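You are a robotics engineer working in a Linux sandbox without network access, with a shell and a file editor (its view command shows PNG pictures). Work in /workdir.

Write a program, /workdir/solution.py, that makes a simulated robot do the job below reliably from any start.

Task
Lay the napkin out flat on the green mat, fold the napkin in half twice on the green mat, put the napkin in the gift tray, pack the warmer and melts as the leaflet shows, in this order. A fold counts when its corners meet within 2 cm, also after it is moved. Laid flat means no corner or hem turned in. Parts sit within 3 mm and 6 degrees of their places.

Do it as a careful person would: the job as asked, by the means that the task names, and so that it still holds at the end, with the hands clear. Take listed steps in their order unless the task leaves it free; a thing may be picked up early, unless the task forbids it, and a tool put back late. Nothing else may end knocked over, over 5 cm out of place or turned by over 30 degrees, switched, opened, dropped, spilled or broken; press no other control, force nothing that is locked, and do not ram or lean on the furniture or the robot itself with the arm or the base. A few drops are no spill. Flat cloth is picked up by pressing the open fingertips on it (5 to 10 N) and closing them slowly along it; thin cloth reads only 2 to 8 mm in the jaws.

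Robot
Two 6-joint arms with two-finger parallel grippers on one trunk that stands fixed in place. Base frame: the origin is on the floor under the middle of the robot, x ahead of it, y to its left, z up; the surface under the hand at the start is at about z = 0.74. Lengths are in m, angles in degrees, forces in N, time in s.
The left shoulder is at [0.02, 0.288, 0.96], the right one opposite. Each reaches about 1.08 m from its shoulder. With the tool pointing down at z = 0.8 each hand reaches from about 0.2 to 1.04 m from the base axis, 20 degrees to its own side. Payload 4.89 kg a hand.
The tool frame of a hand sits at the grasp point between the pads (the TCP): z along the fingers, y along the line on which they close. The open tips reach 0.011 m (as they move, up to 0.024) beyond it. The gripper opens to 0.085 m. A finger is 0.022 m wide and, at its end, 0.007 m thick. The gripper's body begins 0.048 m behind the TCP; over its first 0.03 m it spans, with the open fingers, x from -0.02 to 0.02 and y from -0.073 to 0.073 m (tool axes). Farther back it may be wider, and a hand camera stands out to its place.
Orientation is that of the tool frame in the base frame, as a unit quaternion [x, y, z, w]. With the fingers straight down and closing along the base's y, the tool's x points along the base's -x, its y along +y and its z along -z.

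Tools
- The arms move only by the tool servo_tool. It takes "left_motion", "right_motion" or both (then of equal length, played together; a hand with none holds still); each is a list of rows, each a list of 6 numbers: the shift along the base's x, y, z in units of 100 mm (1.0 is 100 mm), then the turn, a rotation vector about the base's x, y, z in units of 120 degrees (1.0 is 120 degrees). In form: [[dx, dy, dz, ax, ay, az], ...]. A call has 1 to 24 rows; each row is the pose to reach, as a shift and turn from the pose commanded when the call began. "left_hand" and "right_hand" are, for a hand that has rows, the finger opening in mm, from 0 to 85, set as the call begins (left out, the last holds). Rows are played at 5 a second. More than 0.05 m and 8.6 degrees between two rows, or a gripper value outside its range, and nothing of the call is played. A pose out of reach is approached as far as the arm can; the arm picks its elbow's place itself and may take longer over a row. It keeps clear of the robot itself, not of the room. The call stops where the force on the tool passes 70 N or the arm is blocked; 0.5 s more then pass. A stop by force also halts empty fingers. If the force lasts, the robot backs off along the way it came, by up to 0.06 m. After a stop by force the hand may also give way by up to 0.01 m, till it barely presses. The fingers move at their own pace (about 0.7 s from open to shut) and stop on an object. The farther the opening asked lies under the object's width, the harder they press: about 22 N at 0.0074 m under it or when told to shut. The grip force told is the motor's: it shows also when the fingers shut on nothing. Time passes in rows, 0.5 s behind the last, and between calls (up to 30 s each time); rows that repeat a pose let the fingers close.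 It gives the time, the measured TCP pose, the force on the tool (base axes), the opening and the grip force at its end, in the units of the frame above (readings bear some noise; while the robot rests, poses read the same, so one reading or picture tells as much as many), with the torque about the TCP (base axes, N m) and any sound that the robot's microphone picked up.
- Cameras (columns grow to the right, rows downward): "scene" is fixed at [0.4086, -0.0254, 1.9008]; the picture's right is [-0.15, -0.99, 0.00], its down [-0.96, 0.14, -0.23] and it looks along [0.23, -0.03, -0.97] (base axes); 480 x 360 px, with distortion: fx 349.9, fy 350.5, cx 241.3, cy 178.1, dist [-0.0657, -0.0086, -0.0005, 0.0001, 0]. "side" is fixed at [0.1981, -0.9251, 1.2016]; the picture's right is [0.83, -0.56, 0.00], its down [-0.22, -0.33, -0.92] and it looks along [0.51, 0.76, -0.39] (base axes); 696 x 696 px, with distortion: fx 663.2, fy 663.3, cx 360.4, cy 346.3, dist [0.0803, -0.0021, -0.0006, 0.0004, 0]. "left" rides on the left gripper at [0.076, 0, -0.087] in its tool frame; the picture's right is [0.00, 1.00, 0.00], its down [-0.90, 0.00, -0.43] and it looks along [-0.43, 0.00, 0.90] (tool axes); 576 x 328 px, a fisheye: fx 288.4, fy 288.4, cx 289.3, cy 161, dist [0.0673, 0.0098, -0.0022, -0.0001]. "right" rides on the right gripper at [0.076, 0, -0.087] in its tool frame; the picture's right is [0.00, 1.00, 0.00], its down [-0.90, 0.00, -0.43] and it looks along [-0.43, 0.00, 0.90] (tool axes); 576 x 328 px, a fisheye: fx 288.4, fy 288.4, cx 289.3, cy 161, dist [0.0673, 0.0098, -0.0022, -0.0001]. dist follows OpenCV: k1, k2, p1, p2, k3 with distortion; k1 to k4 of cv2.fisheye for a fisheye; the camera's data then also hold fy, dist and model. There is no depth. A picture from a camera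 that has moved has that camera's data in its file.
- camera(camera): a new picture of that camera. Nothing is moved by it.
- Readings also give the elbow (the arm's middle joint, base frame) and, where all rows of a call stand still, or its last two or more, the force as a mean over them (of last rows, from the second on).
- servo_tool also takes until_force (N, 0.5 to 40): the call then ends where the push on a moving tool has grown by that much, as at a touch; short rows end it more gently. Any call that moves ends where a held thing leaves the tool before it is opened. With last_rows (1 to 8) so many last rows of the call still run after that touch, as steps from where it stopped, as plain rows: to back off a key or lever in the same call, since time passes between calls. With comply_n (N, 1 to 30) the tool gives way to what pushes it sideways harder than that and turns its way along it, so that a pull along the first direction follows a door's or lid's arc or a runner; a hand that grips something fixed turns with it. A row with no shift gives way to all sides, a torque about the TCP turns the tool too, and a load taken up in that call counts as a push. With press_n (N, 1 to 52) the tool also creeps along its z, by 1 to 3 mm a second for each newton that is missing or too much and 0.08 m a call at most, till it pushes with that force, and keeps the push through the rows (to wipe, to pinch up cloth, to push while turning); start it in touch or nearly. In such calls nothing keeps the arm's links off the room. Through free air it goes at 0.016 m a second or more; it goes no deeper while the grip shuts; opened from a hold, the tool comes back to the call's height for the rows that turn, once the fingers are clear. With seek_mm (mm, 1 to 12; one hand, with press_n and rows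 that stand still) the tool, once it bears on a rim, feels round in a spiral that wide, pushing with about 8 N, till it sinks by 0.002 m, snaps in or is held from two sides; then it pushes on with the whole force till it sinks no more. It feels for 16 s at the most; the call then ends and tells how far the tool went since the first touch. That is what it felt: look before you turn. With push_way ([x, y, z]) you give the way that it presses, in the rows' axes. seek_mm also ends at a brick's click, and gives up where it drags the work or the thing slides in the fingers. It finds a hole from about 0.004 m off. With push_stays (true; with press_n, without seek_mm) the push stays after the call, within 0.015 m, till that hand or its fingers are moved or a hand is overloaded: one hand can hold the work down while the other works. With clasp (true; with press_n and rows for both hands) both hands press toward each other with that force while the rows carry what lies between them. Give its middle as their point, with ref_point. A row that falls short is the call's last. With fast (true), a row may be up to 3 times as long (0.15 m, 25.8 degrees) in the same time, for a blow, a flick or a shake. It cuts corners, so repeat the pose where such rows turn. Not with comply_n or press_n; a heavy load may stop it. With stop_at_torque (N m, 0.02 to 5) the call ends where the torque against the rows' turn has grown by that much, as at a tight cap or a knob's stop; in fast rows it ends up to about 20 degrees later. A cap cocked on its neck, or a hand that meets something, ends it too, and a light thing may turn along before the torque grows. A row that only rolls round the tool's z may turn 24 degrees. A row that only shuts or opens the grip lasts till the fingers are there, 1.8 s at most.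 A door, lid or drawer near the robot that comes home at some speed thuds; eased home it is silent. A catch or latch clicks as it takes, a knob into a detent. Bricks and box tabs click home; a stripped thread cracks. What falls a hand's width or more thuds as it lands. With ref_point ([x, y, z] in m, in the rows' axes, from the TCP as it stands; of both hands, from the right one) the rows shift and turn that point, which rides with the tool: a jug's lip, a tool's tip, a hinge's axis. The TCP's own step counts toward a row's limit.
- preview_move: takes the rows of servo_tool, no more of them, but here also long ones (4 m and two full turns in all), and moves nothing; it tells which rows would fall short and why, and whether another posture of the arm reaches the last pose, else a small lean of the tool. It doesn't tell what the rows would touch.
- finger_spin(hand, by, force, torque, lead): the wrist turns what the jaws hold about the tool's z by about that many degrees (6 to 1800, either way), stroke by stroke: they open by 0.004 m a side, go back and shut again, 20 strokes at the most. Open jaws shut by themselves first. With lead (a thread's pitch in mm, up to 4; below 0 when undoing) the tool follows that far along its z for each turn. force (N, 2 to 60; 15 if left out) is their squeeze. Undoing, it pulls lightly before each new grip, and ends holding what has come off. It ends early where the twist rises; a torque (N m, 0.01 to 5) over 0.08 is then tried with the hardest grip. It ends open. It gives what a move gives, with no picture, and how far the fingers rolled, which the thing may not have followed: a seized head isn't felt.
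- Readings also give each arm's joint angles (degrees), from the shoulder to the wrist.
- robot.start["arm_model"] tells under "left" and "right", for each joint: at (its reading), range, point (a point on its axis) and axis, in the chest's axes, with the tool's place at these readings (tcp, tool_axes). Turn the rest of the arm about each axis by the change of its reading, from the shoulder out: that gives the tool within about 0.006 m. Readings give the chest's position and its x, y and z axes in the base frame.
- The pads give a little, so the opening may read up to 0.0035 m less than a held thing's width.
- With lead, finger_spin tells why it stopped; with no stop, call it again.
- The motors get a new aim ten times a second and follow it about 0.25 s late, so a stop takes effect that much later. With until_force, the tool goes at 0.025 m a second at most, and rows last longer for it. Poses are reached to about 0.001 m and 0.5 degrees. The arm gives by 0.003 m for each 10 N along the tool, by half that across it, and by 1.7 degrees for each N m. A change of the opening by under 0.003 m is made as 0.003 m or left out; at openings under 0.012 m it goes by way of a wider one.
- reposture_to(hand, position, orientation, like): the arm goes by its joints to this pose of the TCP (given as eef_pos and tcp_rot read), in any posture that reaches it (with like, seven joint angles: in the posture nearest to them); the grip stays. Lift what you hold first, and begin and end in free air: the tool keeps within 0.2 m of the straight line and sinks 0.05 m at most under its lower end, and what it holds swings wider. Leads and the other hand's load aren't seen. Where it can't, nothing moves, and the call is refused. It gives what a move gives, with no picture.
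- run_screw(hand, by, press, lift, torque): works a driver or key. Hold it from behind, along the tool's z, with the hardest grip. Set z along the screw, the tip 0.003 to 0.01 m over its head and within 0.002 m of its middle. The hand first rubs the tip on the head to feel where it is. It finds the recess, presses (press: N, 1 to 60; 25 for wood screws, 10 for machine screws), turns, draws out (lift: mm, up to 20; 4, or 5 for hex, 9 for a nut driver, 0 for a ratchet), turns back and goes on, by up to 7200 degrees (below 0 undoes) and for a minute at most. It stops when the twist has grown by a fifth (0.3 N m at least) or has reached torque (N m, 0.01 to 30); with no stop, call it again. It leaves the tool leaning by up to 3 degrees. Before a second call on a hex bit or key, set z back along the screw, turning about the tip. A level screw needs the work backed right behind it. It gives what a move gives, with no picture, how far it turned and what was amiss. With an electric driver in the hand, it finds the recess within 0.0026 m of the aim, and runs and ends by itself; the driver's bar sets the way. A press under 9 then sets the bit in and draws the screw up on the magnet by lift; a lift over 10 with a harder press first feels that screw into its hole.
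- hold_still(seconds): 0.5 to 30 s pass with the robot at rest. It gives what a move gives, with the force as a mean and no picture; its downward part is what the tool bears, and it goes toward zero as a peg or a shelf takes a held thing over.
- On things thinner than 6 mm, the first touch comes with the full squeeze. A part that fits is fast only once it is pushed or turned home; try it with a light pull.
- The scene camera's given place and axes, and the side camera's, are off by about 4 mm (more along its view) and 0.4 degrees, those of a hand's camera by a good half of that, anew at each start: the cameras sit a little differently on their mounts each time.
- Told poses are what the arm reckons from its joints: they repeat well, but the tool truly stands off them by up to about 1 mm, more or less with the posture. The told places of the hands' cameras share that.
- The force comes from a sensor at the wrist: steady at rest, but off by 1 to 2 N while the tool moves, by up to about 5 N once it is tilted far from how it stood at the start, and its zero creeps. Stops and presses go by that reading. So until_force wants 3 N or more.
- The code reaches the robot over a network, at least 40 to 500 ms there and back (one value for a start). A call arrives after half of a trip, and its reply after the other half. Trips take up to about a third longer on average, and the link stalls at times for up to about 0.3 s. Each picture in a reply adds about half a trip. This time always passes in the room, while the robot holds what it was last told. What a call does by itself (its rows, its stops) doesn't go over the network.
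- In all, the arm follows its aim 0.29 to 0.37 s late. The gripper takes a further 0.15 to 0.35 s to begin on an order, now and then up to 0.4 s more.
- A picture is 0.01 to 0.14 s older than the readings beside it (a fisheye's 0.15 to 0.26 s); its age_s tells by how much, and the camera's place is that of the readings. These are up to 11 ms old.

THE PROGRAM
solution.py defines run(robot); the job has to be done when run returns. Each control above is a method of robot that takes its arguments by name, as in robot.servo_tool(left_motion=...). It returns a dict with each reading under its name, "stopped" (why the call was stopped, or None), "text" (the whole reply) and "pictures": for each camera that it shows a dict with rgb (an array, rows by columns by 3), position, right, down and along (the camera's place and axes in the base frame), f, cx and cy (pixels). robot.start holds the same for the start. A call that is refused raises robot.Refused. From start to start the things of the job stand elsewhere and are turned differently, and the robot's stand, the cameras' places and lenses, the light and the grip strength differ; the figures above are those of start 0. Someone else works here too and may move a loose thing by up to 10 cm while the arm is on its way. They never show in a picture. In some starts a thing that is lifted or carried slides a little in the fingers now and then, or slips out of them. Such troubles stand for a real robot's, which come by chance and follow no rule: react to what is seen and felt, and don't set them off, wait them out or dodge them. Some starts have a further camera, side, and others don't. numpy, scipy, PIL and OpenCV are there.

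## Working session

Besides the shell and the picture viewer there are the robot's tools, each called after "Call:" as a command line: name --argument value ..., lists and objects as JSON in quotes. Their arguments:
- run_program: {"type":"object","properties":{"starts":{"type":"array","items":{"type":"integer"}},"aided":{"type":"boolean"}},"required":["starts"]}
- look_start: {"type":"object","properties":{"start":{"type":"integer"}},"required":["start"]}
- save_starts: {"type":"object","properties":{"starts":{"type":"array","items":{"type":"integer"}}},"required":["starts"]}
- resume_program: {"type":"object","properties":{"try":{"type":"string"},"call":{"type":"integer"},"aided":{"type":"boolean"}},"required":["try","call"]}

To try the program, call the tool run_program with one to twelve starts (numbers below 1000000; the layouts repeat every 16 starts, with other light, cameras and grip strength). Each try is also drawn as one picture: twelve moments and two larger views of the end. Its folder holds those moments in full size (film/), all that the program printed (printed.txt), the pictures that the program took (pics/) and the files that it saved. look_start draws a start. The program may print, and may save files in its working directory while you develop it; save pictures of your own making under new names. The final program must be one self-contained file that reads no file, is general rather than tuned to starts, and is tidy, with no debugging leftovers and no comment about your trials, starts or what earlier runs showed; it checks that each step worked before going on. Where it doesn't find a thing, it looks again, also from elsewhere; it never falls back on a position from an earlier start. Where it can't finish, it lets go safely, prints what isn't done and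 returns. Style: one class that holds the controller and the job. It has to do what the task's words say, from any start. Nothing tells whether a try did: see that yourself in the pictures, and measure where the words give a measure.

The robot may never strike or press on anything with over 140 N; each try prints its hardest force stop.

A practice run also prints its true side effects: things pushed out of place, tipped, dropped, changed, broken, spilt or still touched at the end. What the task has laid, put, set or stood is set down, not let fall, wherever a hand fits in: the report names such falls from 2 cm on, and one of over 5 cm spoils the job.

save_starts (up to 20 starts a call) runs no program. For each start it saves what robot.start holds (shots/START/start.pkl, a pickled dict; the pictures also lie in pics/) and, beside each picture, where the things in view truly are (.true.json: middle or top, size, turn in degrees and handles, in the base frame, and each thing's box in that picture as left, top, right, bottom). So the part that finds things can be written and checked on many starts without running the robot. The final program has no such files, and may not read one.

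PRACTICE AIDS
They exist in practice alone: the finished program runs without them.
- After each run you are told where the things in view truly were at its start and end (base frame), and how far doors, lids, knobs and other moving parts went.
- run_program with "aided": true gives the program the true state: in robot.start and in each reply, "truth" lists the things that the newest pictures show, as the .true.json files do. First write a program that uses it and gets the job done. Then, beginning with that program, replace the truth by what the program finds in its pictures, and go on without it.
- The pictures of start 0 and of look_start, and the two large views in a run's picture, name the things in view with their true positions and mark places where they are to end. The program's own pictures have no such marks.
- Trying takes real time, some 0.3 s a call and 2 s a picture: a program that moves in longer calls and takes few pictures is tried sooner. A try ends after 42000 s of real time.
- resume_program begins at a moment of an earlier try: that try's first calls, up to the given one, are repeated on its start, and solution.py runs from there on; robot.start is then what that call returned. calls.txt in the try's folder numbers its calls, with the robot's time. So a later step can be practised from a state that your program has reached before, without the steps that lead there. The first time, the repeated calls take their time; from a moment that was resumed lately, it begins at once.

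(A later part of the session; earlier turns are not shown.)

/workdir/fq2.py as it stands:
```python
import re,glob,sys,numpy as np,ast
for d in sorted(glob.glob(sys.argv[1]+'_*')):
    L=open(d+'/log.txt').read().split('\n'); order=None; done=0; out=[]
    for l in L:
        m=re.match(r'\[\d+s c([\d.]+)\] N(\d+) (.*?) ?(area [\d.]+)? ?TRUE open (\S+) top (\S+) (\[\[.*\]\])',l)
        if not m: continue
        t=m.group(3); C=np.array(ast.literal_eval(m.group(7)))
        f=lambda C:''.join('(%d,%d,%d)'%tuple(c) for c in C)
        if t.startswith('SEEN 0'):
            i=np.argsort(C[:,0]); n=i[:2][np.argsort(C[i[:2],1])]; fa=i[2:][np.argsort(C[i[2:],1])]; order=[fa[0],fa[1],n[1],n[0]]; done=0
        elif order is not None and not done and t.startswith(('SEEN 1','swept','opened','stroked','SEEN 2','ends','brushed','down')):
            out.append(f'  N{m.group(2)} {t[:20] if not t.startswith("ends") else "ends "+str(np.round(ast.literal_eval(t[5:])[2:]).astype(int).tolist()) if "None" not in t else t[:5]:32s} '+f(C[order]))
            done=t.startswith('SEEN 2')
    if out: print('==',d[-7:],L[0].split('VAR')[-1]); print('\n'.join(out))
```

```bash
cd /workdir; python3 fq2.py runs/050 | grep -v "N[0-9]* ends" | sed 's/   */ /g'; python3 fq.py runs/050 | grep -E "==|swep|flat"
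```

```text
== start66 [5s c1.9] servo_tool {'left_motion': 5} |l [0.6252, 0.4155, 1.0][0.0, 0.0, -0.0] F[0.3, -0.4, 0.2] w0.0853 g0.1
 N13 SEEN 1 0.2 0.2 0.2 0 (139,38,1)(142,43,1)(-188,53,4)(-192,47,1)
 N15 swept 0.0081 0.0088 (139,38,1)(142,43,1)(-152,43,24)(-157,46,4)
 N19 down (141,40,1)(144,44,1)(110,38,34)(106,39,9)
 N20 opened (141,40,1)(145,45,1)(132,40,15)(113,41,17)
 N21 brushed (151,39,1)(157,46,1)(147,40,6)(146,39,17)
 N22 brushed (151,39,1)(157,46,1)(147,40,6)(147,39,17)
 N23 brushed (151,39,1)(157,46,1)(148,40,6)(147,39,17)
 N24 SEEN 2 0.5 0.2 0.5 0 (151,39,1)(157,46,1)(148,40,6)(147,39,17)
== start70 [7s c2.3] servo_tool {'left_motion': 7} |l [0.6279, 0.5662, 1.0003][-0.0, 0.0, -0.0] F[0.2, -0.5, -0.3] w0.0853 g0.0
 N11 SEEN 1 0.7 0.4 0.2 1 (143,8,1)(125,17,1)(-211,-13,7)(-191,-3,1)
 N13 swept 0.002 0.0023 (137,0,1)(118,8,1)(-176,-9,10)(-182,1,0)
 N17 down (141,10,1)(122,16,1)(103,3,23)(-35,-111,26)
 N18 opened (141,10,1)(122,16,1)(122,2,25)(-37,-113,23)
 N19 brushed (140,15,1)(120,20,1)(134,13,3)(13,-76,9)
 N20 brushed (139,16,1)(120,20,1)(134,14,3)(14,-76,9)
 N21 brushed (139,16,1)(120,21,1)(134,15,4)(14,-76,9)
 N22 SEEN 2 0.1 0.2 0.1 1 (139,16,1)(120,21,1)(134,15,4)(14,-76,9)
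== start71 [7s c2.3] servo_tool {'left_motion': 7} |l [0.5783, 0.4179, 1.0001][-0.0, 0.0, -0.0] F[0.7, -0.3, 0.8] w0.0851 g0.0
 N18 SEEN 1 0.6 0.1 0.2 0 (134,50,1)(140,55,7)(-192,48,9)(-196,42,7)
 N20 swept 0.0072 0.0096 (134,50,1)(140,55,6)(-165,41,25)(-159,34,13)
 N24 down (156,46,1)(163,50,7)(107,45,42)(106,36,26)
 N25 opened (156,46,1)(162,49,8)(128,46,22)(124,41,8)
 N26 brushed (157,46,1)(164,49,4)(141,48,3)(144,42,4)
 N27 brushed (159,45,1)(165,49,4)(142,48,3)(145,43,4)
 N28 brushed (159,45,1)(165,49,4)(142,48,3)(145,43,4)
 N29 SEEN 2 0.4 0.2 0.2 0 (159,45,1)(165,49,4)(142,48,3)(145,43,4)
== start72 [7s c2.3] servo_tool {'left_motion': 7} |l [0.5256, 0.4178, 1.0][-0.0, -0.0, -0.0] F[0.1, -0.5, 0.0] w0.0851 g0.1
 N9 SEEN 1 0.4 0.2 0.3 0 (142,45,1)(142,52,1)(-192,48,4)(-190,46,1)
 N11 swept 0.0099 0.0027 (141,39,1)(141,46,1)(-160,37,32)(-159,49,2)
 N15 down (146,45,1)(145,52,1)(105,39,41)(101,35,9)
 N16 opened (146,45,1)(145,52,1)(129,46,22)(75,34,7)
 N17 brushed (146,45,1)(145,52,1)(136,50,6)(79,33,4)
 N18 brushed (146,45,1)(145,52,1)(136,50,6)(79,32,4)
 N19 brushed (146,45,1)(145,52,1)(136,50,6)(79,30,4)
 N20 SEEN 2 0.2 0.3 0.4 0 (146,45,1)(145,52,1)(136,50,6)(79,30,4)
== start73 [7s c2.7] servo_tool {'left_motion': 9} |l [0.6776, 0.5209, 1.0005][0.0, 0.0, -0.0] F[-0.3, -0.5, 1.2] w0.0852 g0.0
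 N11 SEEN 1 0.3 0.4 0.2 1 (133,26,13)(147,8,6)(-182,21,5)(-199,18,6)
 N13 swept 0.0065 0.0024 (133,15,13)(146,-4,6)(-163,18,17)(-162,12,22)
 N17 down (144,20,12)(161,4,6)(104,18,26)(104,9,36)
 N18 opened (144,20,12)(161,3,6)(125,20,20)(123,14,28)
 N19 brushed (136,34,5)(157,22,4)(121,29,3)(127,28,3)
 N20 brushed (130,37,3)(154,28,4)(117,29,3)(130,32,3)
 N21 brushed (124,38,4)(150,35,4)(113,28,3)(131,35,3)
== start75 [7s c2.3] servo_tool {'left_motion': 7} |l [0.6221, 0.4165, 0.9998][0.0, -0.0, -0.0] F[0.0, -0.3, 0.2] w0.0852 g0.0
 N13 SEEN 1 0.1 0.2 0.7 1 (144,42,2)(149,10,17)(-170,52,8)(-191,49,4)
 N15 swept 0.0024 0.0024 (140,31,2)(141,1,17)(-152,51,25)(-152,41,0)
 N19 down (162,30,2)(164,-2,17)(109,38,38)(107,28,14)
 N20 opened (161,35,2)(167,5,16)(133,38,26)(101,31,4)
 N21 brushed (177,39,3)(188,12,11)(163,39,1)(158,28,24)
 N22 brushed (196,39,2)(211,14,4)(183,39,1)(193,31,15)
 N23 brushed (203,46,2)(221,24,4)(191,45,1)(203,38,15)
 N24 SEEN 2 0.3 0.4 0.7 1 (203,46,2)(221,24,4)(191,45,1)(203,38,15)
== start77 [6s c2.2] servo_tool {'left_motion': 7} |l [0.5377, 0.522, 1.0003][0.0, 0.0, -0.0] F[0.2, -0.8, 0.8] w0.0853 g0.0
 N11 SEEN 1 1.2 0.3 0.4 1 (138,13,1)(126,20,8)(-207,-1,8)(-196,12,7)
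 N13 swept 0.0031 0.0024 (134,15,1)(121,22,8)(-172,-9,16)(-174,10,1)
 N17 down (150,9,1)(141,15,10)(102,-1,30)(101,17,14)
 N18 opened (151,8,1)(141,16,9)(123,3,28)(109,16,21)
 N19 brushed (165,16,1)(154,21,5)(152,10,9)(131,19,20)
 N20 brushed (164,23,1)(153,27,4)(158,18,4)(132,21,21)
 N21 brushed (163,28,1)(151,31,4)(158,25,3)(133,23,23)
== start83 [6s c1.8] servo_tool {'left_motion': 5} |l [0.5502, 0.3698, 1.0005][0.0, 0.0, -0.0] F[0.3, 0.0, 0.5] w0.0852 g0.1
 N13 SEEN 1 1.0 0.1 0.2 0 (137,45,3)(140,51,5)(-188,50,11)(-194,44,13)
 N15 swept 0.002 0.0044 (137,45,3)(141,51,5)(-162,46,29)(-162,34,17)
 N19 down (138,45,3)(142,50,7)(105,46,42)(105,34,30)
 N20 opened (138,45,4)(141,50,8)(126,44,30)(110,49,16)
 N21 brushed (136,48,1)(140,52,2)(135,52,3)(130,53,8)
 N22 brushed (137,47,1)(141,52,2)(137,51,3)(132,55,7)
 N23 brushed (138,47,1)(141,52,2)(137,51,3)(134,54,8)
 N24 SEEN 2 0.3 0.5 0.2 0 (138,47,1)(141,52,2)(137,51,3)(134,54,8)
== start85 [8s c2.4] servo_tool {'left_motion': 8} |l [0.6763, 0.514, 0.9999][0.0, 0.0, -0.0] F[-0.4, 0.1, 0.5] w0.0853 g0.0
 N22 SEEN 1 0.3 0.3 0.3 0 (141,15,2)(146,24,3)(-187,24,2)(-191,18,1)
 N24 swept 0.0023 0.0044 (138,13,2)(143,22,3)(-157,14,28)(-156,21,0)
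 N28 down (150,10,4)(155,18,8)(111,12,41)(111,18,13)
 N29 opened (150,10,4)(155,18,7)(129,7,38)(123,14,31)
 N30 brushed (151,12,1)(156,20,2)(152,17,5)(144,21,9)
 N31 brushed (154,11,1)(159,19,2)(155,17,5)(154,20,7)
 N32 brushed (154,12,1)(159,19,2)(155,17,5)(154,20,7)
 N33 SEEN 2 0.5 0.3 0.1 0 (154,12,1)(159,19,2)(155,17,5)(154,20,7)
== start86 [7s c2.5] servo_tool {'left_motion': 7} |l [0.6238, 0.5744, 1.0002][0.0, 0.0, -0.0] F[-0.1, -0.4, 0.2] w0.0853 g0.1
 N11 SEEN 1 0.2 0.2 0.1 0 (147,15,7)(138,23,5)(-195,23,5)(-187,21,3)
 N13 swept 0.0047 0.004 (144,12,7)(135,20,4)(-163,21,9)(-163,17,0)
 N17 down (141,31,7)(129,34,4)(105,17,22)(9,-86,24)
 N18 opened (141,31,6)(129,35,3)(128,19,14)(9,-87,22)
 N19 brushed (140,33,6)(128,36,3)(133,24,6)(26,-98,18)
 N20 brushed (140,33,6)(128,36,3)(133,24,6)(26,-98,18)
 N21 brushed (140,33,6)(128,36,4)(134,24,6)(26,-98,18)
 N22 SEEN 2 0.3 0.2 0.1 0 (140,33,6)(128,36,4)(134,24,6)(26,-98,18)
== start87 [7s c2.4] servo_tool {'left_motion': 8} |l [0.5744, 0.4199, 0.9996][0.0, 0.0, -0.0] F[-0.3, -0.4, -0.4] w0.0853 g0.1
 N11 SEEN 1 1.1 0.3 0.3 0 (141,44,10)(129,52,10)(-206,17,1)(-193,37,2)
 N13 swept 0.0024 0.0024 (135,35,10)(123,42,11)(-165,11,6)(-166,14,21)
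 N17 down (138,53,10)(125,56,11)(101,8,20)(100,11,35)
 N18 opened (138,54,10)(125,56,11)(108,14,24)(119,18,26)
 N19 brushed (138,55,10)(127,58,8)(149,27,11)(139,31,6)
 N20 brushed (132,61,9)(121,61,7)(148,34,11)(136,38,5)
 N21 brushed (128,63,9)(117,63,7)(146,38,11)(135,42,6)
 N22 SEEN 2 0.4 0.2 1.8 0 (128,63,9)(117,63,7)(146,38,11)(135,42,6)
== start65 [7s c2.3]    servo_tool {'left_motion': 7}  |l [0.6775, 0.4215, 1.0][0.0, -0.0, -0.0] F[-0.2, -0.1, -0.2] w0.0852 g0.1
  flat 0.94 (171,-158,1)(154,162,1)(-177,140,1)(-151,-180,9) [320, 331, 321, 322]
== start66 [5s c1.9]    servo_tool {'left_motion': 5}  |l [0.6252, 0.4155, 1.0][0.0, 0.0, -0.0] F[0.3, -0.4, 0.2] w0.0853 g0.1
  flat 0.97 (149,-152,12)(150,169,1)(-183,164,2)(-177,-169,7) [321, 333, 333, 326]
   swep 21/15    swun 21/17    land 21/17    unpl 22/17    stow 22/17 (-199,-278,19)(-204,-277,19)(-199,-290,24)(-199,-293,33)
== start70 [7s c2.3]    servo_tool {'left_motion': 7}  |l [0.6279, 0.5662, 1.0003][-0.0, 0.0, -0.0] F[0.2, -0.5, -0.3] w0.0853 g0.0
  flat 0.97 (119,-148,6)(117,176,1)(-212,188,13)(-209,-137,2) [324, 329, 325, 328]
   swep 123/115    swun 112/102    land 113/104    unpl 151/148    stow 151/148 (-184,-263,19)(-196,-287,19)(-189,-273,22)(-135,-403,48)
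== start71 [7s c2.3]    servo_tool {'left_motion': 7}  |l [0.5783, 0.4179, 1.0001][-0.0, 0.0, -0.0] F[0.7, -0.3, 0.8] w0.0851 g0.0
  flat 0.97 (152,-167,4)(151,166,4)(-180,156,7)(-177,-178,1) [333, 331, 334, 329]
   swep 23/23    swun 31/31    land 31/30    unpl 31/30 == start72 [7s c2.3]    servo_tool {'left_motion': 7}  |l [0.5256, 0.4178, 1.0][-0.0, -0.0, -0.0] F[0.1, -0.5, 0.0] w0.0851 g0.1
  flat 0.97 (119,-130,2)(120,199,1)(-213,194,7)(-211,-122,12) [329, 333, 316, 330]
   swep 68/68    swun 77/77    land 79/79    unpl 80/80    stow 80/80 (-191,-251,24)(-198,-261,19)(-191,-273,24)(-179,-330,23)
== start73 [7s c2.7]    servo_tool {'left_motion': 9}  |l [0.6776, 0.5209, 1.0005][0.0, 0.0, -0.0] F[-0.3, -0.5, 1.2] w0.0852 g0.0
  flat 0.96 (121,-135,1)(111,192,3)(-214,183,13)(-210,-146,4) [327, 325, 329, 331]
== start75 [7s c2.3]    servo_tool {'left_motion': 7}  |l [0.6221, 0.4165, 0.9998][0.0, -0.0, -0.0] F[0.0, -0.3, 0.2] w0.0852 g0.0
  flat 0.96 (153,-163,4)(144,169,14)(-170,174,4)(-178,-159,2) [332, 314, 333, 331]
   swep 39/39    swun 51/50    land 53/51    unpl 51/49    stow 51/49 (-170,-261,20)(-139,-261,32)(-182,-285,20)(-172,-278,34)
== start77 [6s c2.2]    servo_tool {'left_motion': 7}  |l [0.5377, 0.522, 1.0003][0.0, 0.0, -0.0] F[0.2, -0.8, 0.8] w0.0853 g0.0
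  flat 0.96 (147,-161,18)(155,160,5)(-174,169,5)(-177,-162,4) [321, 329, 331, 324]
== start83 [6s c1.8]    servo_tool {'left_motion': 5}  |l [0.5502, 0.3698, 1.0005][0.0, 0.0, -0.0] F[0.3, 0.0, 0.5] w0.0852 g0.1
  flat 0.96 (155,-167,5)(147,165,3)(-187,140,2)(-170,-187,1) [332, 334, 327, 325]
   swep 10/8    swun 14/14    land 17/17    unpl 17/17    stow 17/17 (-221,-269,19)(-223,-269,22)(-225,-283,20)(-228,-284,21)
== start85 [8s c2.4]    servo_tool {'left_motion': 8}  |l [0.6763, 0.514, 0.9999][0.0, 0.0, -0.0] F[-0.4, 0.1, 0.5] w0.0853 g0.0
  flat 0.96 (153,-149,1)(141,179,3)(-192,149,1)(-168,-180,10) [328, 334, 329, 322]
   swep 9/9 == start86 [7s c2.5]    servo_tool {'left_motion': 7}  |l [0.6238, 0.5744, 1.0002][0.0, 0.0, -0.0] F[-0.1, -0.4, 0.2] w0.0853 g0.1
  flat 0.95 (119,-148,1)(120,178,2)(-209,192,11)(-207,-135,3) [326, 329, 327, 326]
   swep 140/135    swun 128/124    land 147/143    unpl 175/174    stow 175/174 (-183,-257,26)(-188,-274,21)(-170,-277,23)(-99,-409,47)
== start87 [7s c2.4]    servo_tool {'left_motion': 8}  |l [0.5744, 0.4199, 0.9996][0.0, 0.0, -0.0] F[-0.3, -0.4, -0.4] w0.0853 g0.1
  flat 0.97 (152,-154,1)(160,167,2)(-176,177,1)(-183,-155,1) [321, 336, 332, 335]
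   swep 36/36    swun 32/32    land 34/34    unpl 33/33    stow 34/33 (-195,-266,26)(-200,-283,25)(-167,-282,29)(-174,-292,23)
```

```bash
cd /workdir && ls src && wc -l src/* && cat mk.sh && cat src/d_cloth.py
```

```text
a2_parts.py
a_head.py
b_motion.py
c_cloth_vision.py
d_cloth.py
e_parts_vision.py
f_pack.py
g_job.py
run1.py
run10.py
run11.py
run12.py
run13.py
run14.py
run15.py
run16.py
run17.py
run18.py
run19.py
run2.py
run20.py
run21.py
run22.py
run23.py
run24.py
run25.py
run26.py
run27.py
run28.py
run29.py
run3.py
run30.py
run31.py
run4.py
run5.py
run6.py
run7.py
run8.py
run9.py
x_common.py
z_dev.py
   175 src/a2_parts.py
    99 src/a_head.py
   137 src/b_motion.py
   124 src/c_cloth_vision.py
   504 src/d_cloth.py
    95 src/e_parts_vision.py
   272 src/f_pack.py
    83 src/g_job.py
     5 src/run1.py
    35 src/run10.py
    31 src/run11.py
    13 src/run12.py
    34 src/run13.py
    36 src/run14.py
    30 src/run15.py
    15 src/run16.py
     9 src/run17.py
    30 src/run18.py
    19 src/run19.py
    28 src/run2.py
     7 src/run20.py
     6 src/run21.py
    25 src/run22.py
     9 src/run23.py
     6 src/run24.py
    37 src/run25.py
    71 src/run26.py
    59 src/run27.py
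    17 src/run28.py
    12 src/run29.py
    13 src/run3.py
     8 src/run30.py
     4 src/run31.py
    19 src/run4.py
    27 src/run5.py
    26 src/run6.py
    31 src/run7.py
    33 src/run8.py
    34 src/run9.py
    70 src/x_common.py
    58 src/z_dev.py
  2346 total
#!/bin/sh
cd /workdir; python3 - "$1" <<'P'
import sys,ast
r=lambda n: open(f'src/{n}.py').read()
h=r('a_head'); i=h.index('\n\ndef unit'); p=r('a2_parts'); j=p.index('\n\ndef circle')
import os
s=h[:i]+p[:j]+h[i:].rstrip('\n')+'\n'+p[j:]+''.join(r(n) for n in ('b_motion','c_cloth_vision','d_cloth','e_parts_vision','f_pack','g_job') if os.path.exists(f'src/{n}.py'))
if sys.argv[1]!='final': s+=r('z_dev')+r('x_common')+r(sys.argv[1])
ast.parse(s); open('solution.py','w').write(s)
P
    # ------------------------------------------------------------------ handling the napkin

    def on_mat(self, x, y):
        return self.mat + (x, y)

    def park(self, hand):
        return self.aim(hand, self.on_mat(-0.12, 0.27) if hand == "left" else self.on_mat(-0.17, -0.44), 1.0)

    def survey(self):
        """Look down on the whole mat with the left hand, the right one out of the way."""
        self.go({"left": [self.raised("left", 0.86), self.aim("left", self.on_mat(-0.11, 0.02), 1.17)],
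                 "right": [self.raised("right", 0.86), self.park("right")]}, grip=dict.fromkeys(HANDS, 85))
        return self.see_cloth(self.look("left"))

    def right_view(self):
        """Look at the near half of the mat with the right hand, while the left one holds the napkin."""
        self.go({"right": [self.raised("right", 0.86), self.aim("right", self.on_mat(-0.19, -0.12), 1.02, 30)]},
                grip={"right": 85})
        return self.see_cloth(self.look("right"))

    def fingers(self, hand, xy, up, yaw, lean=(0.0, 0.0), opening=0.0):
        """The pose with the fingertips over xy and their lowest corner `up` above the mat."""
        pose = self.aim(hand, xy, TABLE + up, yaw, lean, finger_reach(opening))
        return pose + np.abs(self.attitude(pose).as_matrix()[2, :2]) @ (0.011, opening / 2 + 0.007) * UP

    def pinch_pose(self, hand, xy, up, yaw):
        """Fingertips level over xy; to reach, the hand leans along its heading and turns outward."""
        out = heading(xy - ARM_AXIS[hand])
        for share in np.linspace(0.0, 1.0, 10):
            way = yaw + share * wrap(out - yaw, 180)
            for slant in np.arange(0, 14 + 20 * share, 2) * np.sign(unit(way) @ unit(out)):
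                pose = self.placed(xy, TABLE + up + 0.011 * abs(np.sin(np.radians(slant))), way, slant * unit(way), TIP)
                if self.reaches(hand, pose + 0.07 * UP):
                    return pose
        return pose

    def awkward(self, hand, xy, inward):
        """From 0 up: how badly a hand gets at a place, for its reach and for the leaflet."""
        pose = self.pinch_pose(hand, xy, 0.0, inward)
        by_leaflet = xy[0] > self.mat[0] + 0.17 and xy[1] < self.mat[1] - 0.1
        return abs(wrap(pose[3] - inward, 180)) / 30 + norm(pose[4:]) / 40 + 2 * by_leaflet

    def hover(self, spots, turn=0.0, opening=38):
        """Open the jaws over spots of the napkin. spots: hand -> (xy, way in which the cloth will leave).

        turn is how far the hands will have to turn afterwards.
        """
        poses = {}
        for hand, (xy, inward) in spots.items():
            facing = self.facing(hand, xy)
            options = [facing + wrap(inward + flip - facing) for flip in (0, 180)]
            yaw = min(options, key=lambda yaw: max(abs(yaw - facing), abs(yaw + turn - facing), 160))
            poses[hand] = [self.raised(hand, 0.85), self.pinch_pose(hand, xy, 0.075, yaw)]
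        return not self.go(poses, grip=dict.fromkeys(spots, opening))

    def nip(self, spots, force=6):
        """From hovering, press the open fingertips on the spots and shut them. Returns the hands that got nothing."""
        yaws = {hand: self.pose(hand)[3] + wrap(inward - self.pose(hand)[3], 180) for hand, (_, inward) in spots.items()}
        self.go({hand: self.pinch_pose(hand, xy, 0.005, yaws[hand]) for hand, (xy, _) in spots.items()}, speed=0.15)
        self.bear_down(spots, force)
        self.stay(spots, grip=0, press_n=force)
        for hand, (_, inward) in spots.items():
            self.twist[hand] = inward - self.pose(hand)[3]
        return self.empty(spots)

    def pinch(self, targets, inset, turn=0.0, corner=True):
        """Pinch the napkin up at points of its outline. targets: hand -> (point, way into the napkin)."""
        for deeper, opening, force in ((0.0, 38, 6), (0.008, 47, 9)):
            spots = {hand: (point + inset * unit(inward), inward) for hand, (point, inward) in targets.items()}
            if not self.hover(spots, turn, opening):
                return False
            for hand, (point, inward) in targets.items():
                cloth = self.see_cloth(self.look(hand))
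                near = np.zeros((0, 2)) if cloth is None else cloth["outline"][norm(cloth["outline"] - point) < 0.028]
                if len(near) < 8:
                    return False
                point = near[np.argmin(near @ unit(inward) if corner else norm(near - point))]
                spots[hand] = (point + (inset + deeper) * unit(inward), inward)
            targets = {hand: targets[hand] for hand in self.nip(spots, force)}
            if not targets:
                return True
            self.let_go(targets)
        return False

    def bear_down(self, hands, force):
        for _ in range(4):
            self.stay(hands, 3, press_n=force)
            if all(self.now[hand + "_ft_force"][2] > 0.7 * force for hand in hands):
                break

    def holds(self, hand, thinnest=0.0003):
        return thinnest < self.width(hand) < 0.018 and self.now[hand + "_grasp_force"] > 1.2

    def empty(self, hands):
        """The hands that have shut on next to nothing, once their fingers have come to rest."""
        if any(self.now[hand + "_grasp_force"] < 5 for hand in hands):
            self.stay(hands)
        return [hand for hand in hands if not self.holds(hand, 0.0011)]

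    def holding(self, hand, xy, up, inward):
        """A pose with the fingertips `up` over xy and the held cloth leaving them along inward."""
        now = self.pose(hand)[3]
        aside = 200 * max(xy[1] - 0.24, 0.0) * (hand == "right")
        return self.aim(hand, xy, TABLE + up, now + wrap(inward - self.twist[hand] - now), (0.0, aside), TIP)

    def abreast(self, middle, up, way, span, splay=45):
        """Poses for both hands on one edge of the napkin, which lies square to way."""
        side = 1 if -135 < wrap(way) <= 45 else -1
        return {hand: self.holding(hand, middle + sign * span / 2 * unit(way + 90), up, way - sign * splay)
                for hand, sign in (("left", side), ("right", -side))}

    def carry(self, stations, speed=0.22):
        """Take the napkin through stations; tells whether the hands still hold it."""
        stopped = self.go({hand: [station[hand] for station in stations] for hand in stations[0]}, speed=speed)
        return not stopped and all(self.holds(hand) for hand in stations[0])

    def grip_point(self, hand):
        pose = self.pose(hand)
        return pose[:3] + self.attitude(pose).apply([0.0, 0.0, TIP])

    def grip_middle(self):
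        return (self.grip_point("left")[:2] + self.grip_point("right")[:2]) / 2

    def span(self):
        return norm(self.grip_point("left")[:2] - self.grip_point("right")[:2])

    def tension(self):
        across = unit(heading(self.grip_point("left") - self.grip_point("right")))
        return (np.array(self.now["right_ft_force"]) - self.now["left_ft_force"])[:2] @ across / 2

    def tauten(self, station, span, most, step):
        """Move the hands apart until the cloth between them pulls. station: span -> poses. Returns the span then."""
        while self.tension() < 0.8 and span < most:
            span = min(span + step, most)
            if not self.carry([station(span)]):
                return None
        return span

    def let_go(self, hands):
        self.stay(hands, grip=36)
        self.go({hand: self.raised(hand, 0.85) for hand in hands})

    def smooth_corners(self):
        """Open the jaws on the held corners and stroke those outward."""
        self.bear_down(HANDS, 3)
        self.stay(HANDS, grip=30, press_n=3)
        poses = {hand: self.pose(hand) for hand in HANDS}
        self.go({hand: pose - np.pad(0.02 * unit(pose[3] + self.twist[hand]), (0, 4)) for hand, pose in poses.items()},
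                0.03, press_n=3)
        self.go({hand: self.raised(hand, 0.85) for hand in HANDS})

    def abandon(self):
        """Lay whatever is still held down on the mat."""
        lifted = [hand for hand in HANDS if self.holds(hand) and self.pose(hand)[2] > TABLE + 0.08]
        others = [hand for hand in HANDS if hand not in lifted]
        if others:
            self.let_go(others)
        if lifted:
            poses = {hand: self.pose(hand) for hand in lifted}
            middle = np.mean([pose[:2] for pose in poses.values()], 0)
            if others:
                self.go({others[0]: [self.raised(others[0], 0.9), self.park(others[0])]})
            self.go({hand: [self.raised(hand, TABLE + 0.4)]
                     + [self.aim(hand, pose[:2] - middle + self.on_mat(x, 0.02), TABLE + up, pose[3])
                        for x, up in ((-0.18, 0.4), (0.08, 0.04))] for hand, pose in poses.items()})
            self.let_go(lifted)

    # ------------------------------------------------------------------ spreading the napkin

    def trail(self, cloth, tip):
        """Hang the napkin by a tip in front of the table and draw it back over the edge.

        Its lowest corner is wiped out straight and ends nearest to the robot.
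        """
        inward, fill = self.inward_at(cloth, tip)
        facing = self.facing("left", self.mat)
        yaw = facing + wrap(inward - facing)
        turn = min((wrap(-160 - inward) + more for more in (-360, 0, 360)),
                   key=lambda turn: min(max(abs(yaw + flip - facing), abs(yaw + flip + turn - facing), 160)
                                        for flip in (-180, 0, 180)) + abs(turn) / 1000)
        self.note("tip", cloth, [tip])
        if not self.pinch({"left": (tip, inward)}, 0.027 if fill > 0.2 else 0.034, turn):
            return False
        yaw = self.pose("left")[3]

        def at(xy, up, share=1.0):
            return {"left": self.aim("left", xy, TABLE + up, yaw + share * turn, ahead=TIP)}

        brink = self.on_mat(-0.35, -0.1)
        return (self.carry([at(tip + 0.04 * unit(inward), 0.15, 0.0), at(self.on_mat(-0.1, -0.04), 0.47, 0.0)])
                and self.carry([at(brink, 0.47), at(brink, 0.21)])
                and self.carry([at(self.on_mat(-0.15, -0.08), 0.2), at(self.on_mat(0.11, 0.04), 0.09),
                                at(self.on_mat(0.23, 0.12), 0.015)]))

    def open_up(self, cloth):
        """From any heap to a napkin that lies roughly square."""
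        def bluntness(point):
            inward, fill = self.inward_at(cloth, point)
            return fill + 0.1 * self.awkward("left", point, inward) + 0.3 * sum(norm(point - old) < 0.04 for old in self.tips_tried)

        tip = min(cloth["outline"][::4], key=bluntness)
        self.tips_tried.append(tip)
        for _ in range(4):
            if not self.trail(cloth, tip):
                return False
            cloth, grip = self.right_view(), self.grip_point("left")[:2]
            if cloth is None:
                return False
            tip = cloth["outline"][np.argmax(norm(cloth["outline"] - grip))]
            self.note(f"trail L={norm(tip - grip):.3f}", cloth, [tip])
            if norm(tip - grip) > 0.4:
                break
            self.let_go(["left"])
            self.go({"right": self.park("right")})
        else:
            return False

        ring = cloth["outline"][np.abs(norm(cloth["outline"] - tip) - 0.095) < 0.002]
        hem = ring[np.argmin(ring @ unit(heading(grip - tip) + 90))]
        if not self.pinch({"right": (hem, self.inward_at(cloth, hem, 0.03)[0])}, 0.015, corner=False):
            return False
        span = self.span() - 0.005

        def at(x, up):
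            return self.abreast(self.on_mat(x, span / 2 - 0.14), up, 0, span, splay=80)

        if not (self.carry([{hand: self.raised(hand, 0.9) for hand in HANDS}, at(-0.1, 0.31)])
                and self.carry([at(-0.34, 0.31), at(-0.34, 0.19)])
                and self.carry([at(-0.17, 0.18), at(0.07, 0.04), at(0.11, 0.012)])):
            return False
        line = heading(self.grip_point("left") - self.grip_point("right"))
        self.let_go(["right"])
        cloth, grip = self.right_view(), self.grip_point("left")[:2]
        if cloth is None:
            return False
        tip = cloth["outline"][np.argmax(cloth["outline"] @ unit(line + 90))]
        self.note(f"corner d={norm(tip - grip):.3f}", cloth, [tip])
        return (0.22 < norm(tip - grip) < 0.35 and self.pinch({"right": (tip, self.inward_at(cloth, tip)[0])}, INSET)
                and self.lay(0, min(self.span(), 0.275)))

    def lay(self, way, span):
        """With two neighbouring corners held, hang the napkin and lay it out along x."""
        high = self.on_mat(-0.03, 0.0)
        if not self.carry([{hand: self.raised(hand, 0.86) for hand in HANDS}, self.abreast(high, 0.34, way, span)]):
            return False
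        span = self.tauten(lambda wide: self.abreast(high, 0.34, way, wide), span, NAPKIN + 0.003 - 1.41 * INSET, 0.007)
        if span is None:
            return False
        self.note(f"hang span {span:.3f}", side=True)

        def at(x, up):
            return self.abreast(self.on_mat(x, 0.0 if way else 0.02), up, way, span)

        if way:
            laid = (self.carry([at(-0.34, 0.34), at(-0.34, 0.24)])
                    and self.carry([at(-0.15, 0.22), at(0.075, 0.05), at(0.115, 0.008)]))
        else:
            laid = (self.carry([at(0.17, 0.315)])
                    and self.carry([at(0.15, 0.29), at(0.06, 0.245), at(-0.15, 0.04), at(-0.172, 0.006)]))
        if laid:
            self.smooth_corners()
        return laid

    @staticmethod
    def hem_targets(corners, first):
        """Which hand takes which end of the hem that runs from the corner `first` to the next one."""
        one, other = corners[first]["tip"], corners[(first + 1) % 4]["tip"]
        way = heading(other - one) + 90
        ends = [(one, way - 45), (other, way + 45)]
        return dict(zip(HANDS, ends[::-1] if first in (1, 2) else ends))

    def spread(self, cloth):
        """One step toward a flat napkin: lay it again by its best hem, or open it up from a tip."""
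        corners, (sides, _) = self.corners(cloth), self.measure(cloth)

        def doubt(first):
            targets = self.hem_targets(corners, first).items()
            return (min(corners[first]["flaw"], 2) + min(corners[(first + 1) % 4]["flaw"], 2)
                    + abs(sides[first] - NAPKIN) / 0.03 + (3.0, 0.0, 1.0, 1.5)[first] + 0.7 * self.hems_tried.count(first)
                    + sum(self.awkward(hand, point + 0.03 * unit(inward), inward) for hand, (point, inward) in targets))

        first = min(range(4), key=doubt)
        if cloth["area"] > 0.062 and sides[first] > 0.24 and len(self.hems_tried) < (4 if cloth["area"] > 0.1 else 3):
            self.hems_tried.append(first)
            self.w("hem", first, [round(doubt(k), 1) for k in range(4)])
            return (self.pinch(self.hem_targets(corners, first), INSET, 90 * (first % 2))
                    and self.lay(180 * (first in (1, 2)), min(self.span(), 0.29)))
        self.hems_tried = []
        return self.open_up(cloth)

    # ------------------------------------------------------------------ folding and stowing the napkin

    def drape(self, cloth):
        """The first fold: pinch both ends of the middle line, let the halves hang together and draw them down."""
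        corners = self.corners(cloth)
        hems = {"left": corners[2:], "right": corners[:2]}

        def spots():
            far, near = (np.mean([corner["tip"] for corner in hems[hand]], 0) + (0.0, 0.0035) for hand in HANDS)
            line = heading(near - far)
            return {"left": (far + 0.02 * unit(line), line), "right": (near - 0.02 * unit(line), line + 180)}

        if not self.hover(spots()):
            return False
        for hand in HANDS:
            seen = self.see_cloth(self.look(hand))
            hems[hand] = [seen and self.corner_near(seen, corner["tip"], corner["inward"], 0.025) for corner in hems[hand]]
            if not all(hems[hand]):
                return False
        if max(norm(old["tip"] - new["tip"]) for old, new in zip(corners, hems["right"] + hems["left"])) > 0.012:
            self.note("raised corner")
            return self.spread(self.survey() or cloth)
        self.note("tips " + str([np.round((k["tip"] - self.mat) * 1000).astype(int).tolist() for h in HANDS for k in hems[h]]))
        if self.nip(spots()):
            return False
        start, span = self.grip_middle(), self.span() + 0.004
        goal = self.on_mat(-0.025, np.interp(self.mat[1], [0.15, 0.25], [-0.1, -0.13]))

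        def at(origin, left, up, wide=None):
            return self.abreast(origin + (0.0, left), up, -90, wide or span, splay=90)

        if not self.carry([at(start, 0.0, 0.06, self.span()), at(start, 0.0, 0.19), at(goal, 0.215, 0.19)], 0.15):
            return False
        span = self.tauten(lambda wide: at(goal, 0.215, 0.19, wide), span, span + 0.016, 0.004)
        self.note(f"hang {span}", side=True)
        if span is None or not self.carry([at(goal, 0.205, 0.16), at(goal, 0.135, 0.135), at(goal, 0.09, 0.1),
                                           at(goal, 0.0, 0.011)], 0.14):
            return False
        self.stay(HANDS, grip=24)
        self.carry([at(goal, -0.04, 0.009), at(goal, -0.045, 0.09)], 0.12)
        return True

    def side_by_side(self, middle, up, line, span, tilt=0.0, opening=0.0, apart=(0.0, 0.0)):
        """Poses for both hands on a line from left to right, their jaws closing across it and tilted ahead.

        The wrists lean apart by two angles. To keep a tilt, a hand that would fall short leans along the line.
        """
        poses = {}
        for hand, side, yaw, least in zip(HANDS, (-1, 1), (line, line + 180), apart):
            for pitch in least + np.arange(0, 22 if tilt else 1, 2):
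                lean = tilt * unit(line + 90) + pitch * unit(yaw)
                poses[hand] = self.fingers(hand, middle + side * span / 2 * unit(line), up, yaw, lean, opening)
                if np.allclose(poses[hand][4:], lean):
                    break
        return poses

    def ends_seen(self, ends, inward):
        """The left and the right end of an edge again, each from the hand that is over it. None if not there."""
        across, found = unit(heading(ends[1] - ends[0])), []
        for hand, end, side in zip(HANDS, ends, (1, -1)):
            cloth, ways = self.see_cloth(self.look(hand)), np.array([side * across, unit(inward)])
            if not (cloth and self.corner_near(cloth, end, heading(ways.sum(0)), 0.028)):
                self.note("ends None " + hand, cloth, [end])
                return None
            found.append(self.square_corner(cloth, end, ways))
        self.note("ends " + str(np.round((np.array([*ends, *found]) - self.mat) * 1000, 1).tolist()))
        return np.array(found)

    def with_inner_fingers_still(self, opening, **options):
        """Change the opening of both hands so that the fingers on the napkin's side keep their place."""
        inward = unit(heading(self.grip_point("right") - self.grip_point("left")) + 90)
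        for hand in HANDS:
            options[hand + "_motion"] = [[*(5 * (self.width(hand) - max(opening, 0.004)) * inward).tolist(), 0.0, 0.0, 0.0, 0.0]]
            options[hand + "_hand"] = 1000 * opening
        self.call("servo_tool", **options)

    def sweep(self, cloth, openings, tilt, inset, span):
        """Pin the napkin with one finger of each hand and sweep all layers of its near edge up against that finger.

        The left hand stands `inset` from the edge's left end. Returns where the two ends lay, or None.
        """
        ends = np.array([corner["tip"] for corner in self.corners(cloth)[:2]])

        def at(up):
            line = heading(ends[1] - ends[0])
            middle = ends[0] + (inset + span / 2) * unit(line) + (openings[0] / 2 - 0.008) * unit(line + 90)
            return self.side_by_side(middle, up, line, span, tilt, openings[0])

        if self.go({hand: [self.raised(hand, 0.86), pose] for hand, pose in at(0.05).items()},
                   grip=dict.fromkeys(HANDS, 1000 * openings[0])):
            return None
        ends = self.ends_seen(ends, heading(ends[1] - ends[0]) + 90)
        if ends is None or self.go(at(0.003), 0.15):
            return None
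        self.bear_down(HANDS, 5)
        for opening in [*openings[1:], 0.0]:
            self.with_inner_fingers_still(opening, press_n=5)
        self.stay(HANDS, 3)
        empty = self.empty(HANDS)
        self.note(f"swept {self.width('left')} {self.width('right')}", shot=True)
        return None if empty else ends

    def turn_over(self, cloth):
        """The second fold: carry the near end over to the far one, taut and low, and brush its hems out."""
        far = np.array([corner["tip"] for corner in self.corners(cloth)[:1:-1]])
        near = self.sweep(cloth, [0.044], 3, 0.018, 0.134)
        if near is None:
            return False
        start, span, line = self.grip_middle(), self.span(), heading(near[1] - near[0])
        from_left = (start - near[0]) @ unit(line)

        def lifted(ahead, up):
            return self.side_by_side(start + ahead * unit(line + 90), up, line, span)

        def landed(ahead, up, opening=0.0, wider=0.0):
            way = heading(far[1] - far[0])
            middle = far[0] + from_left * unit(way) + (ahead - HEM_HELD) * unit(way + 90)
            return self.side_by_side(middle, up, way, span + wider, 0.0, opening)

        if not self.carry([lifted(0.01, 0.025), lifted(0.04, 0.06), lifted(0.09, 0.095)], 0.16):
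            return False
        below = self.see_cloth(self.look("left"))
        self.note("lifted", below)
        if below is not None and (((below["outline"] - near[0]) @ unit(line + 90)) < 0.045).sum() > 40:
            self.carry([lifted(0.04, 0.06), lifted(0.01, 0.025), lifted(0.0, 0.008)], 0.16)
            return False
        for stations in ([(-0.12, 0.09), (-0.07, 0.055)], [(-0.042, 0.03), (-0.02, 0.016)]):
            if not self.carry([landed(*station) for station in stations], 0.12):
                return False
            again = self.ends_seen(far, heading(far[1] - far[0]) - 90)
            far = far if again is None else again
        if not self.carry([landed(0.0, self.LAND)], 0.06):
            return False
        self.note("down", shot=True)
        self.go(landed(0.0, self.LAND, 0.044), grip=dict.fromkeys(HANDS, 44))
        self.note("opened", shot=True)
        for behind, wider in self.PASSES:
            if behind > 0.01:
                self.go(landed(behind, 0.032, 0.044, wider), 0.15)
            self.go({hand: [landed(ahead, up, 0.044, wider)[hand] for ahead, up in ((behind, 0.007), (0.055, 0.005))]
                     for hand in HANDS}, 0.06)
            self.bear_down(HANDS, 3)
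            self.go(landed(0.055, 0.032, 0.044, wider), 0.12)
            self.note("brushed", shot=True)
        return True

    def stow(self, cloth):
        """Take the folded napkin by its last fold, swing it toward the tray and draw it over the rim into the bay."""
        ends = self.sweep(cloth, np.linspace(FOLD_HELD + 0.008, 0.016, 4), 2.3, 0.016, 0.142)
        if ends is None:
            return False
        start, span, line = self.grip_middle(), self.span(), heading(ends[1] - ends[0])
        square = np.degrees(self.tray[5])

        def held(middle, up, way, share=1.0):
            return self.side_by_side(middle, up, way, span - 0.006 * share, apart=(13 * share, 5.5 * share))

        def swung(turn):
            way = (self.on_tray(BAY + 0.004, 0.22) - start) * (unit(turn)[1], 1 - unit(turn)[0])
            return held(start + way, 0.01, line + (square - line) * turn / 90, np.clip(turn / 60 - 0.25, 0, 1))

        def over_bay(left, up):
            return held(self.on_tray(BAY + 0.004, left), up, square)

        if not self.carry([swung(turn) for turn in range(0, 91, 15)], 0.1):
            return False
        self.note(f"swung {self.width('left')} {self.width('right')}", side=True)
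        end = FOLD_HELD - NAPKIN / 4 - 0.008
        if not self.carry([over_bay(0.145, 0.054), over_bay(0.06, 0.054)], 0.1):
            return False
        self.note("over", side=True)
        if not self.carry([over_bay(end + 0.02, 0.036), over_bay(end, 0.024)], 0.08):
            return False
        self.note("landed", side=True, shot=True)
        for opening in (0.028, FOLD_HELD - 0.008):
            self.with_inner_fingers_still(opening, press_n=3)
        self.note("unpleated", shot=True)
        self.go({hand: self.pose(hand) + 0.09 * UP for hand in HANDS}, 0.12)
        return True

    def is_stowed(self, widest):
        """Whether the napkin lies within the bay as a square that is no wider than widest."""
        bay, turn = self.on_tray(BAY, 0.0), np.degrees(self.tray[5])
        self.go({"left": self.park("left")})
        self.go({"right": self.aim("right", bay - (0.02, 0.0), 0.98)}, grip={"right": 85})
        xy = grid(bay, 0.17, 0.17, CELL)
        mask = largest(self.napkin_mask(self.watch(), xy, TABLE + 0.022))
        if mask.sum() * CELL ** 2 < 0.7 * (NAPKIN / 2) ** 2:
            self.note("stowed: not seen")
            return False
        sides = np.array(cv2.minAreaRect(xy[mask].astype(np.float32) * 1000)[1]) / 1000
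        farthest = np.abs((xy[mask] - bay) @ np.column_stack([unit(turn), unit(turn + 90)])).max()
        self.note(f"stowed {np.round(sides * 1000)} {farthest:.3f}", side=True)
        return sides.max() < widest and farthest < 0.116

    def fetch(self):
        """Find the napkin where it is off the mat and bring it back."""
        self.go({"left": [self.raised("left", 0.9), self.park("left")]})
        for pic in self.overviews():
            xy = grid(self.on_mat(-0.05, -0.35), 0.24, 0.35, CELL)
            depth = ndimage.distance_transform_edt(self.napkin_mask(pic, xy, TABLE + 0.025)) * CELL
            if depth.max() > 0.025:
                break
        else:
            return False
        spot = xy.reshape(-1, 2)[np.argmax(depth)]
        self.move(self.raised("right", 0.95), self.pinch_pose("right", spot, 0.08, 0), opening=0.05)
        self.move(self.pinch_pose("right", spot, 0.0, 0), speed=0.025, until_force=4)
        self.bear_down(["right"], 8)
        self.stay(["right"], grip=0, press_n=8)
        if not self.empty(["right"]):
            self.move(self.raised("right", 0.9))
        self.abandon()
        return True
```

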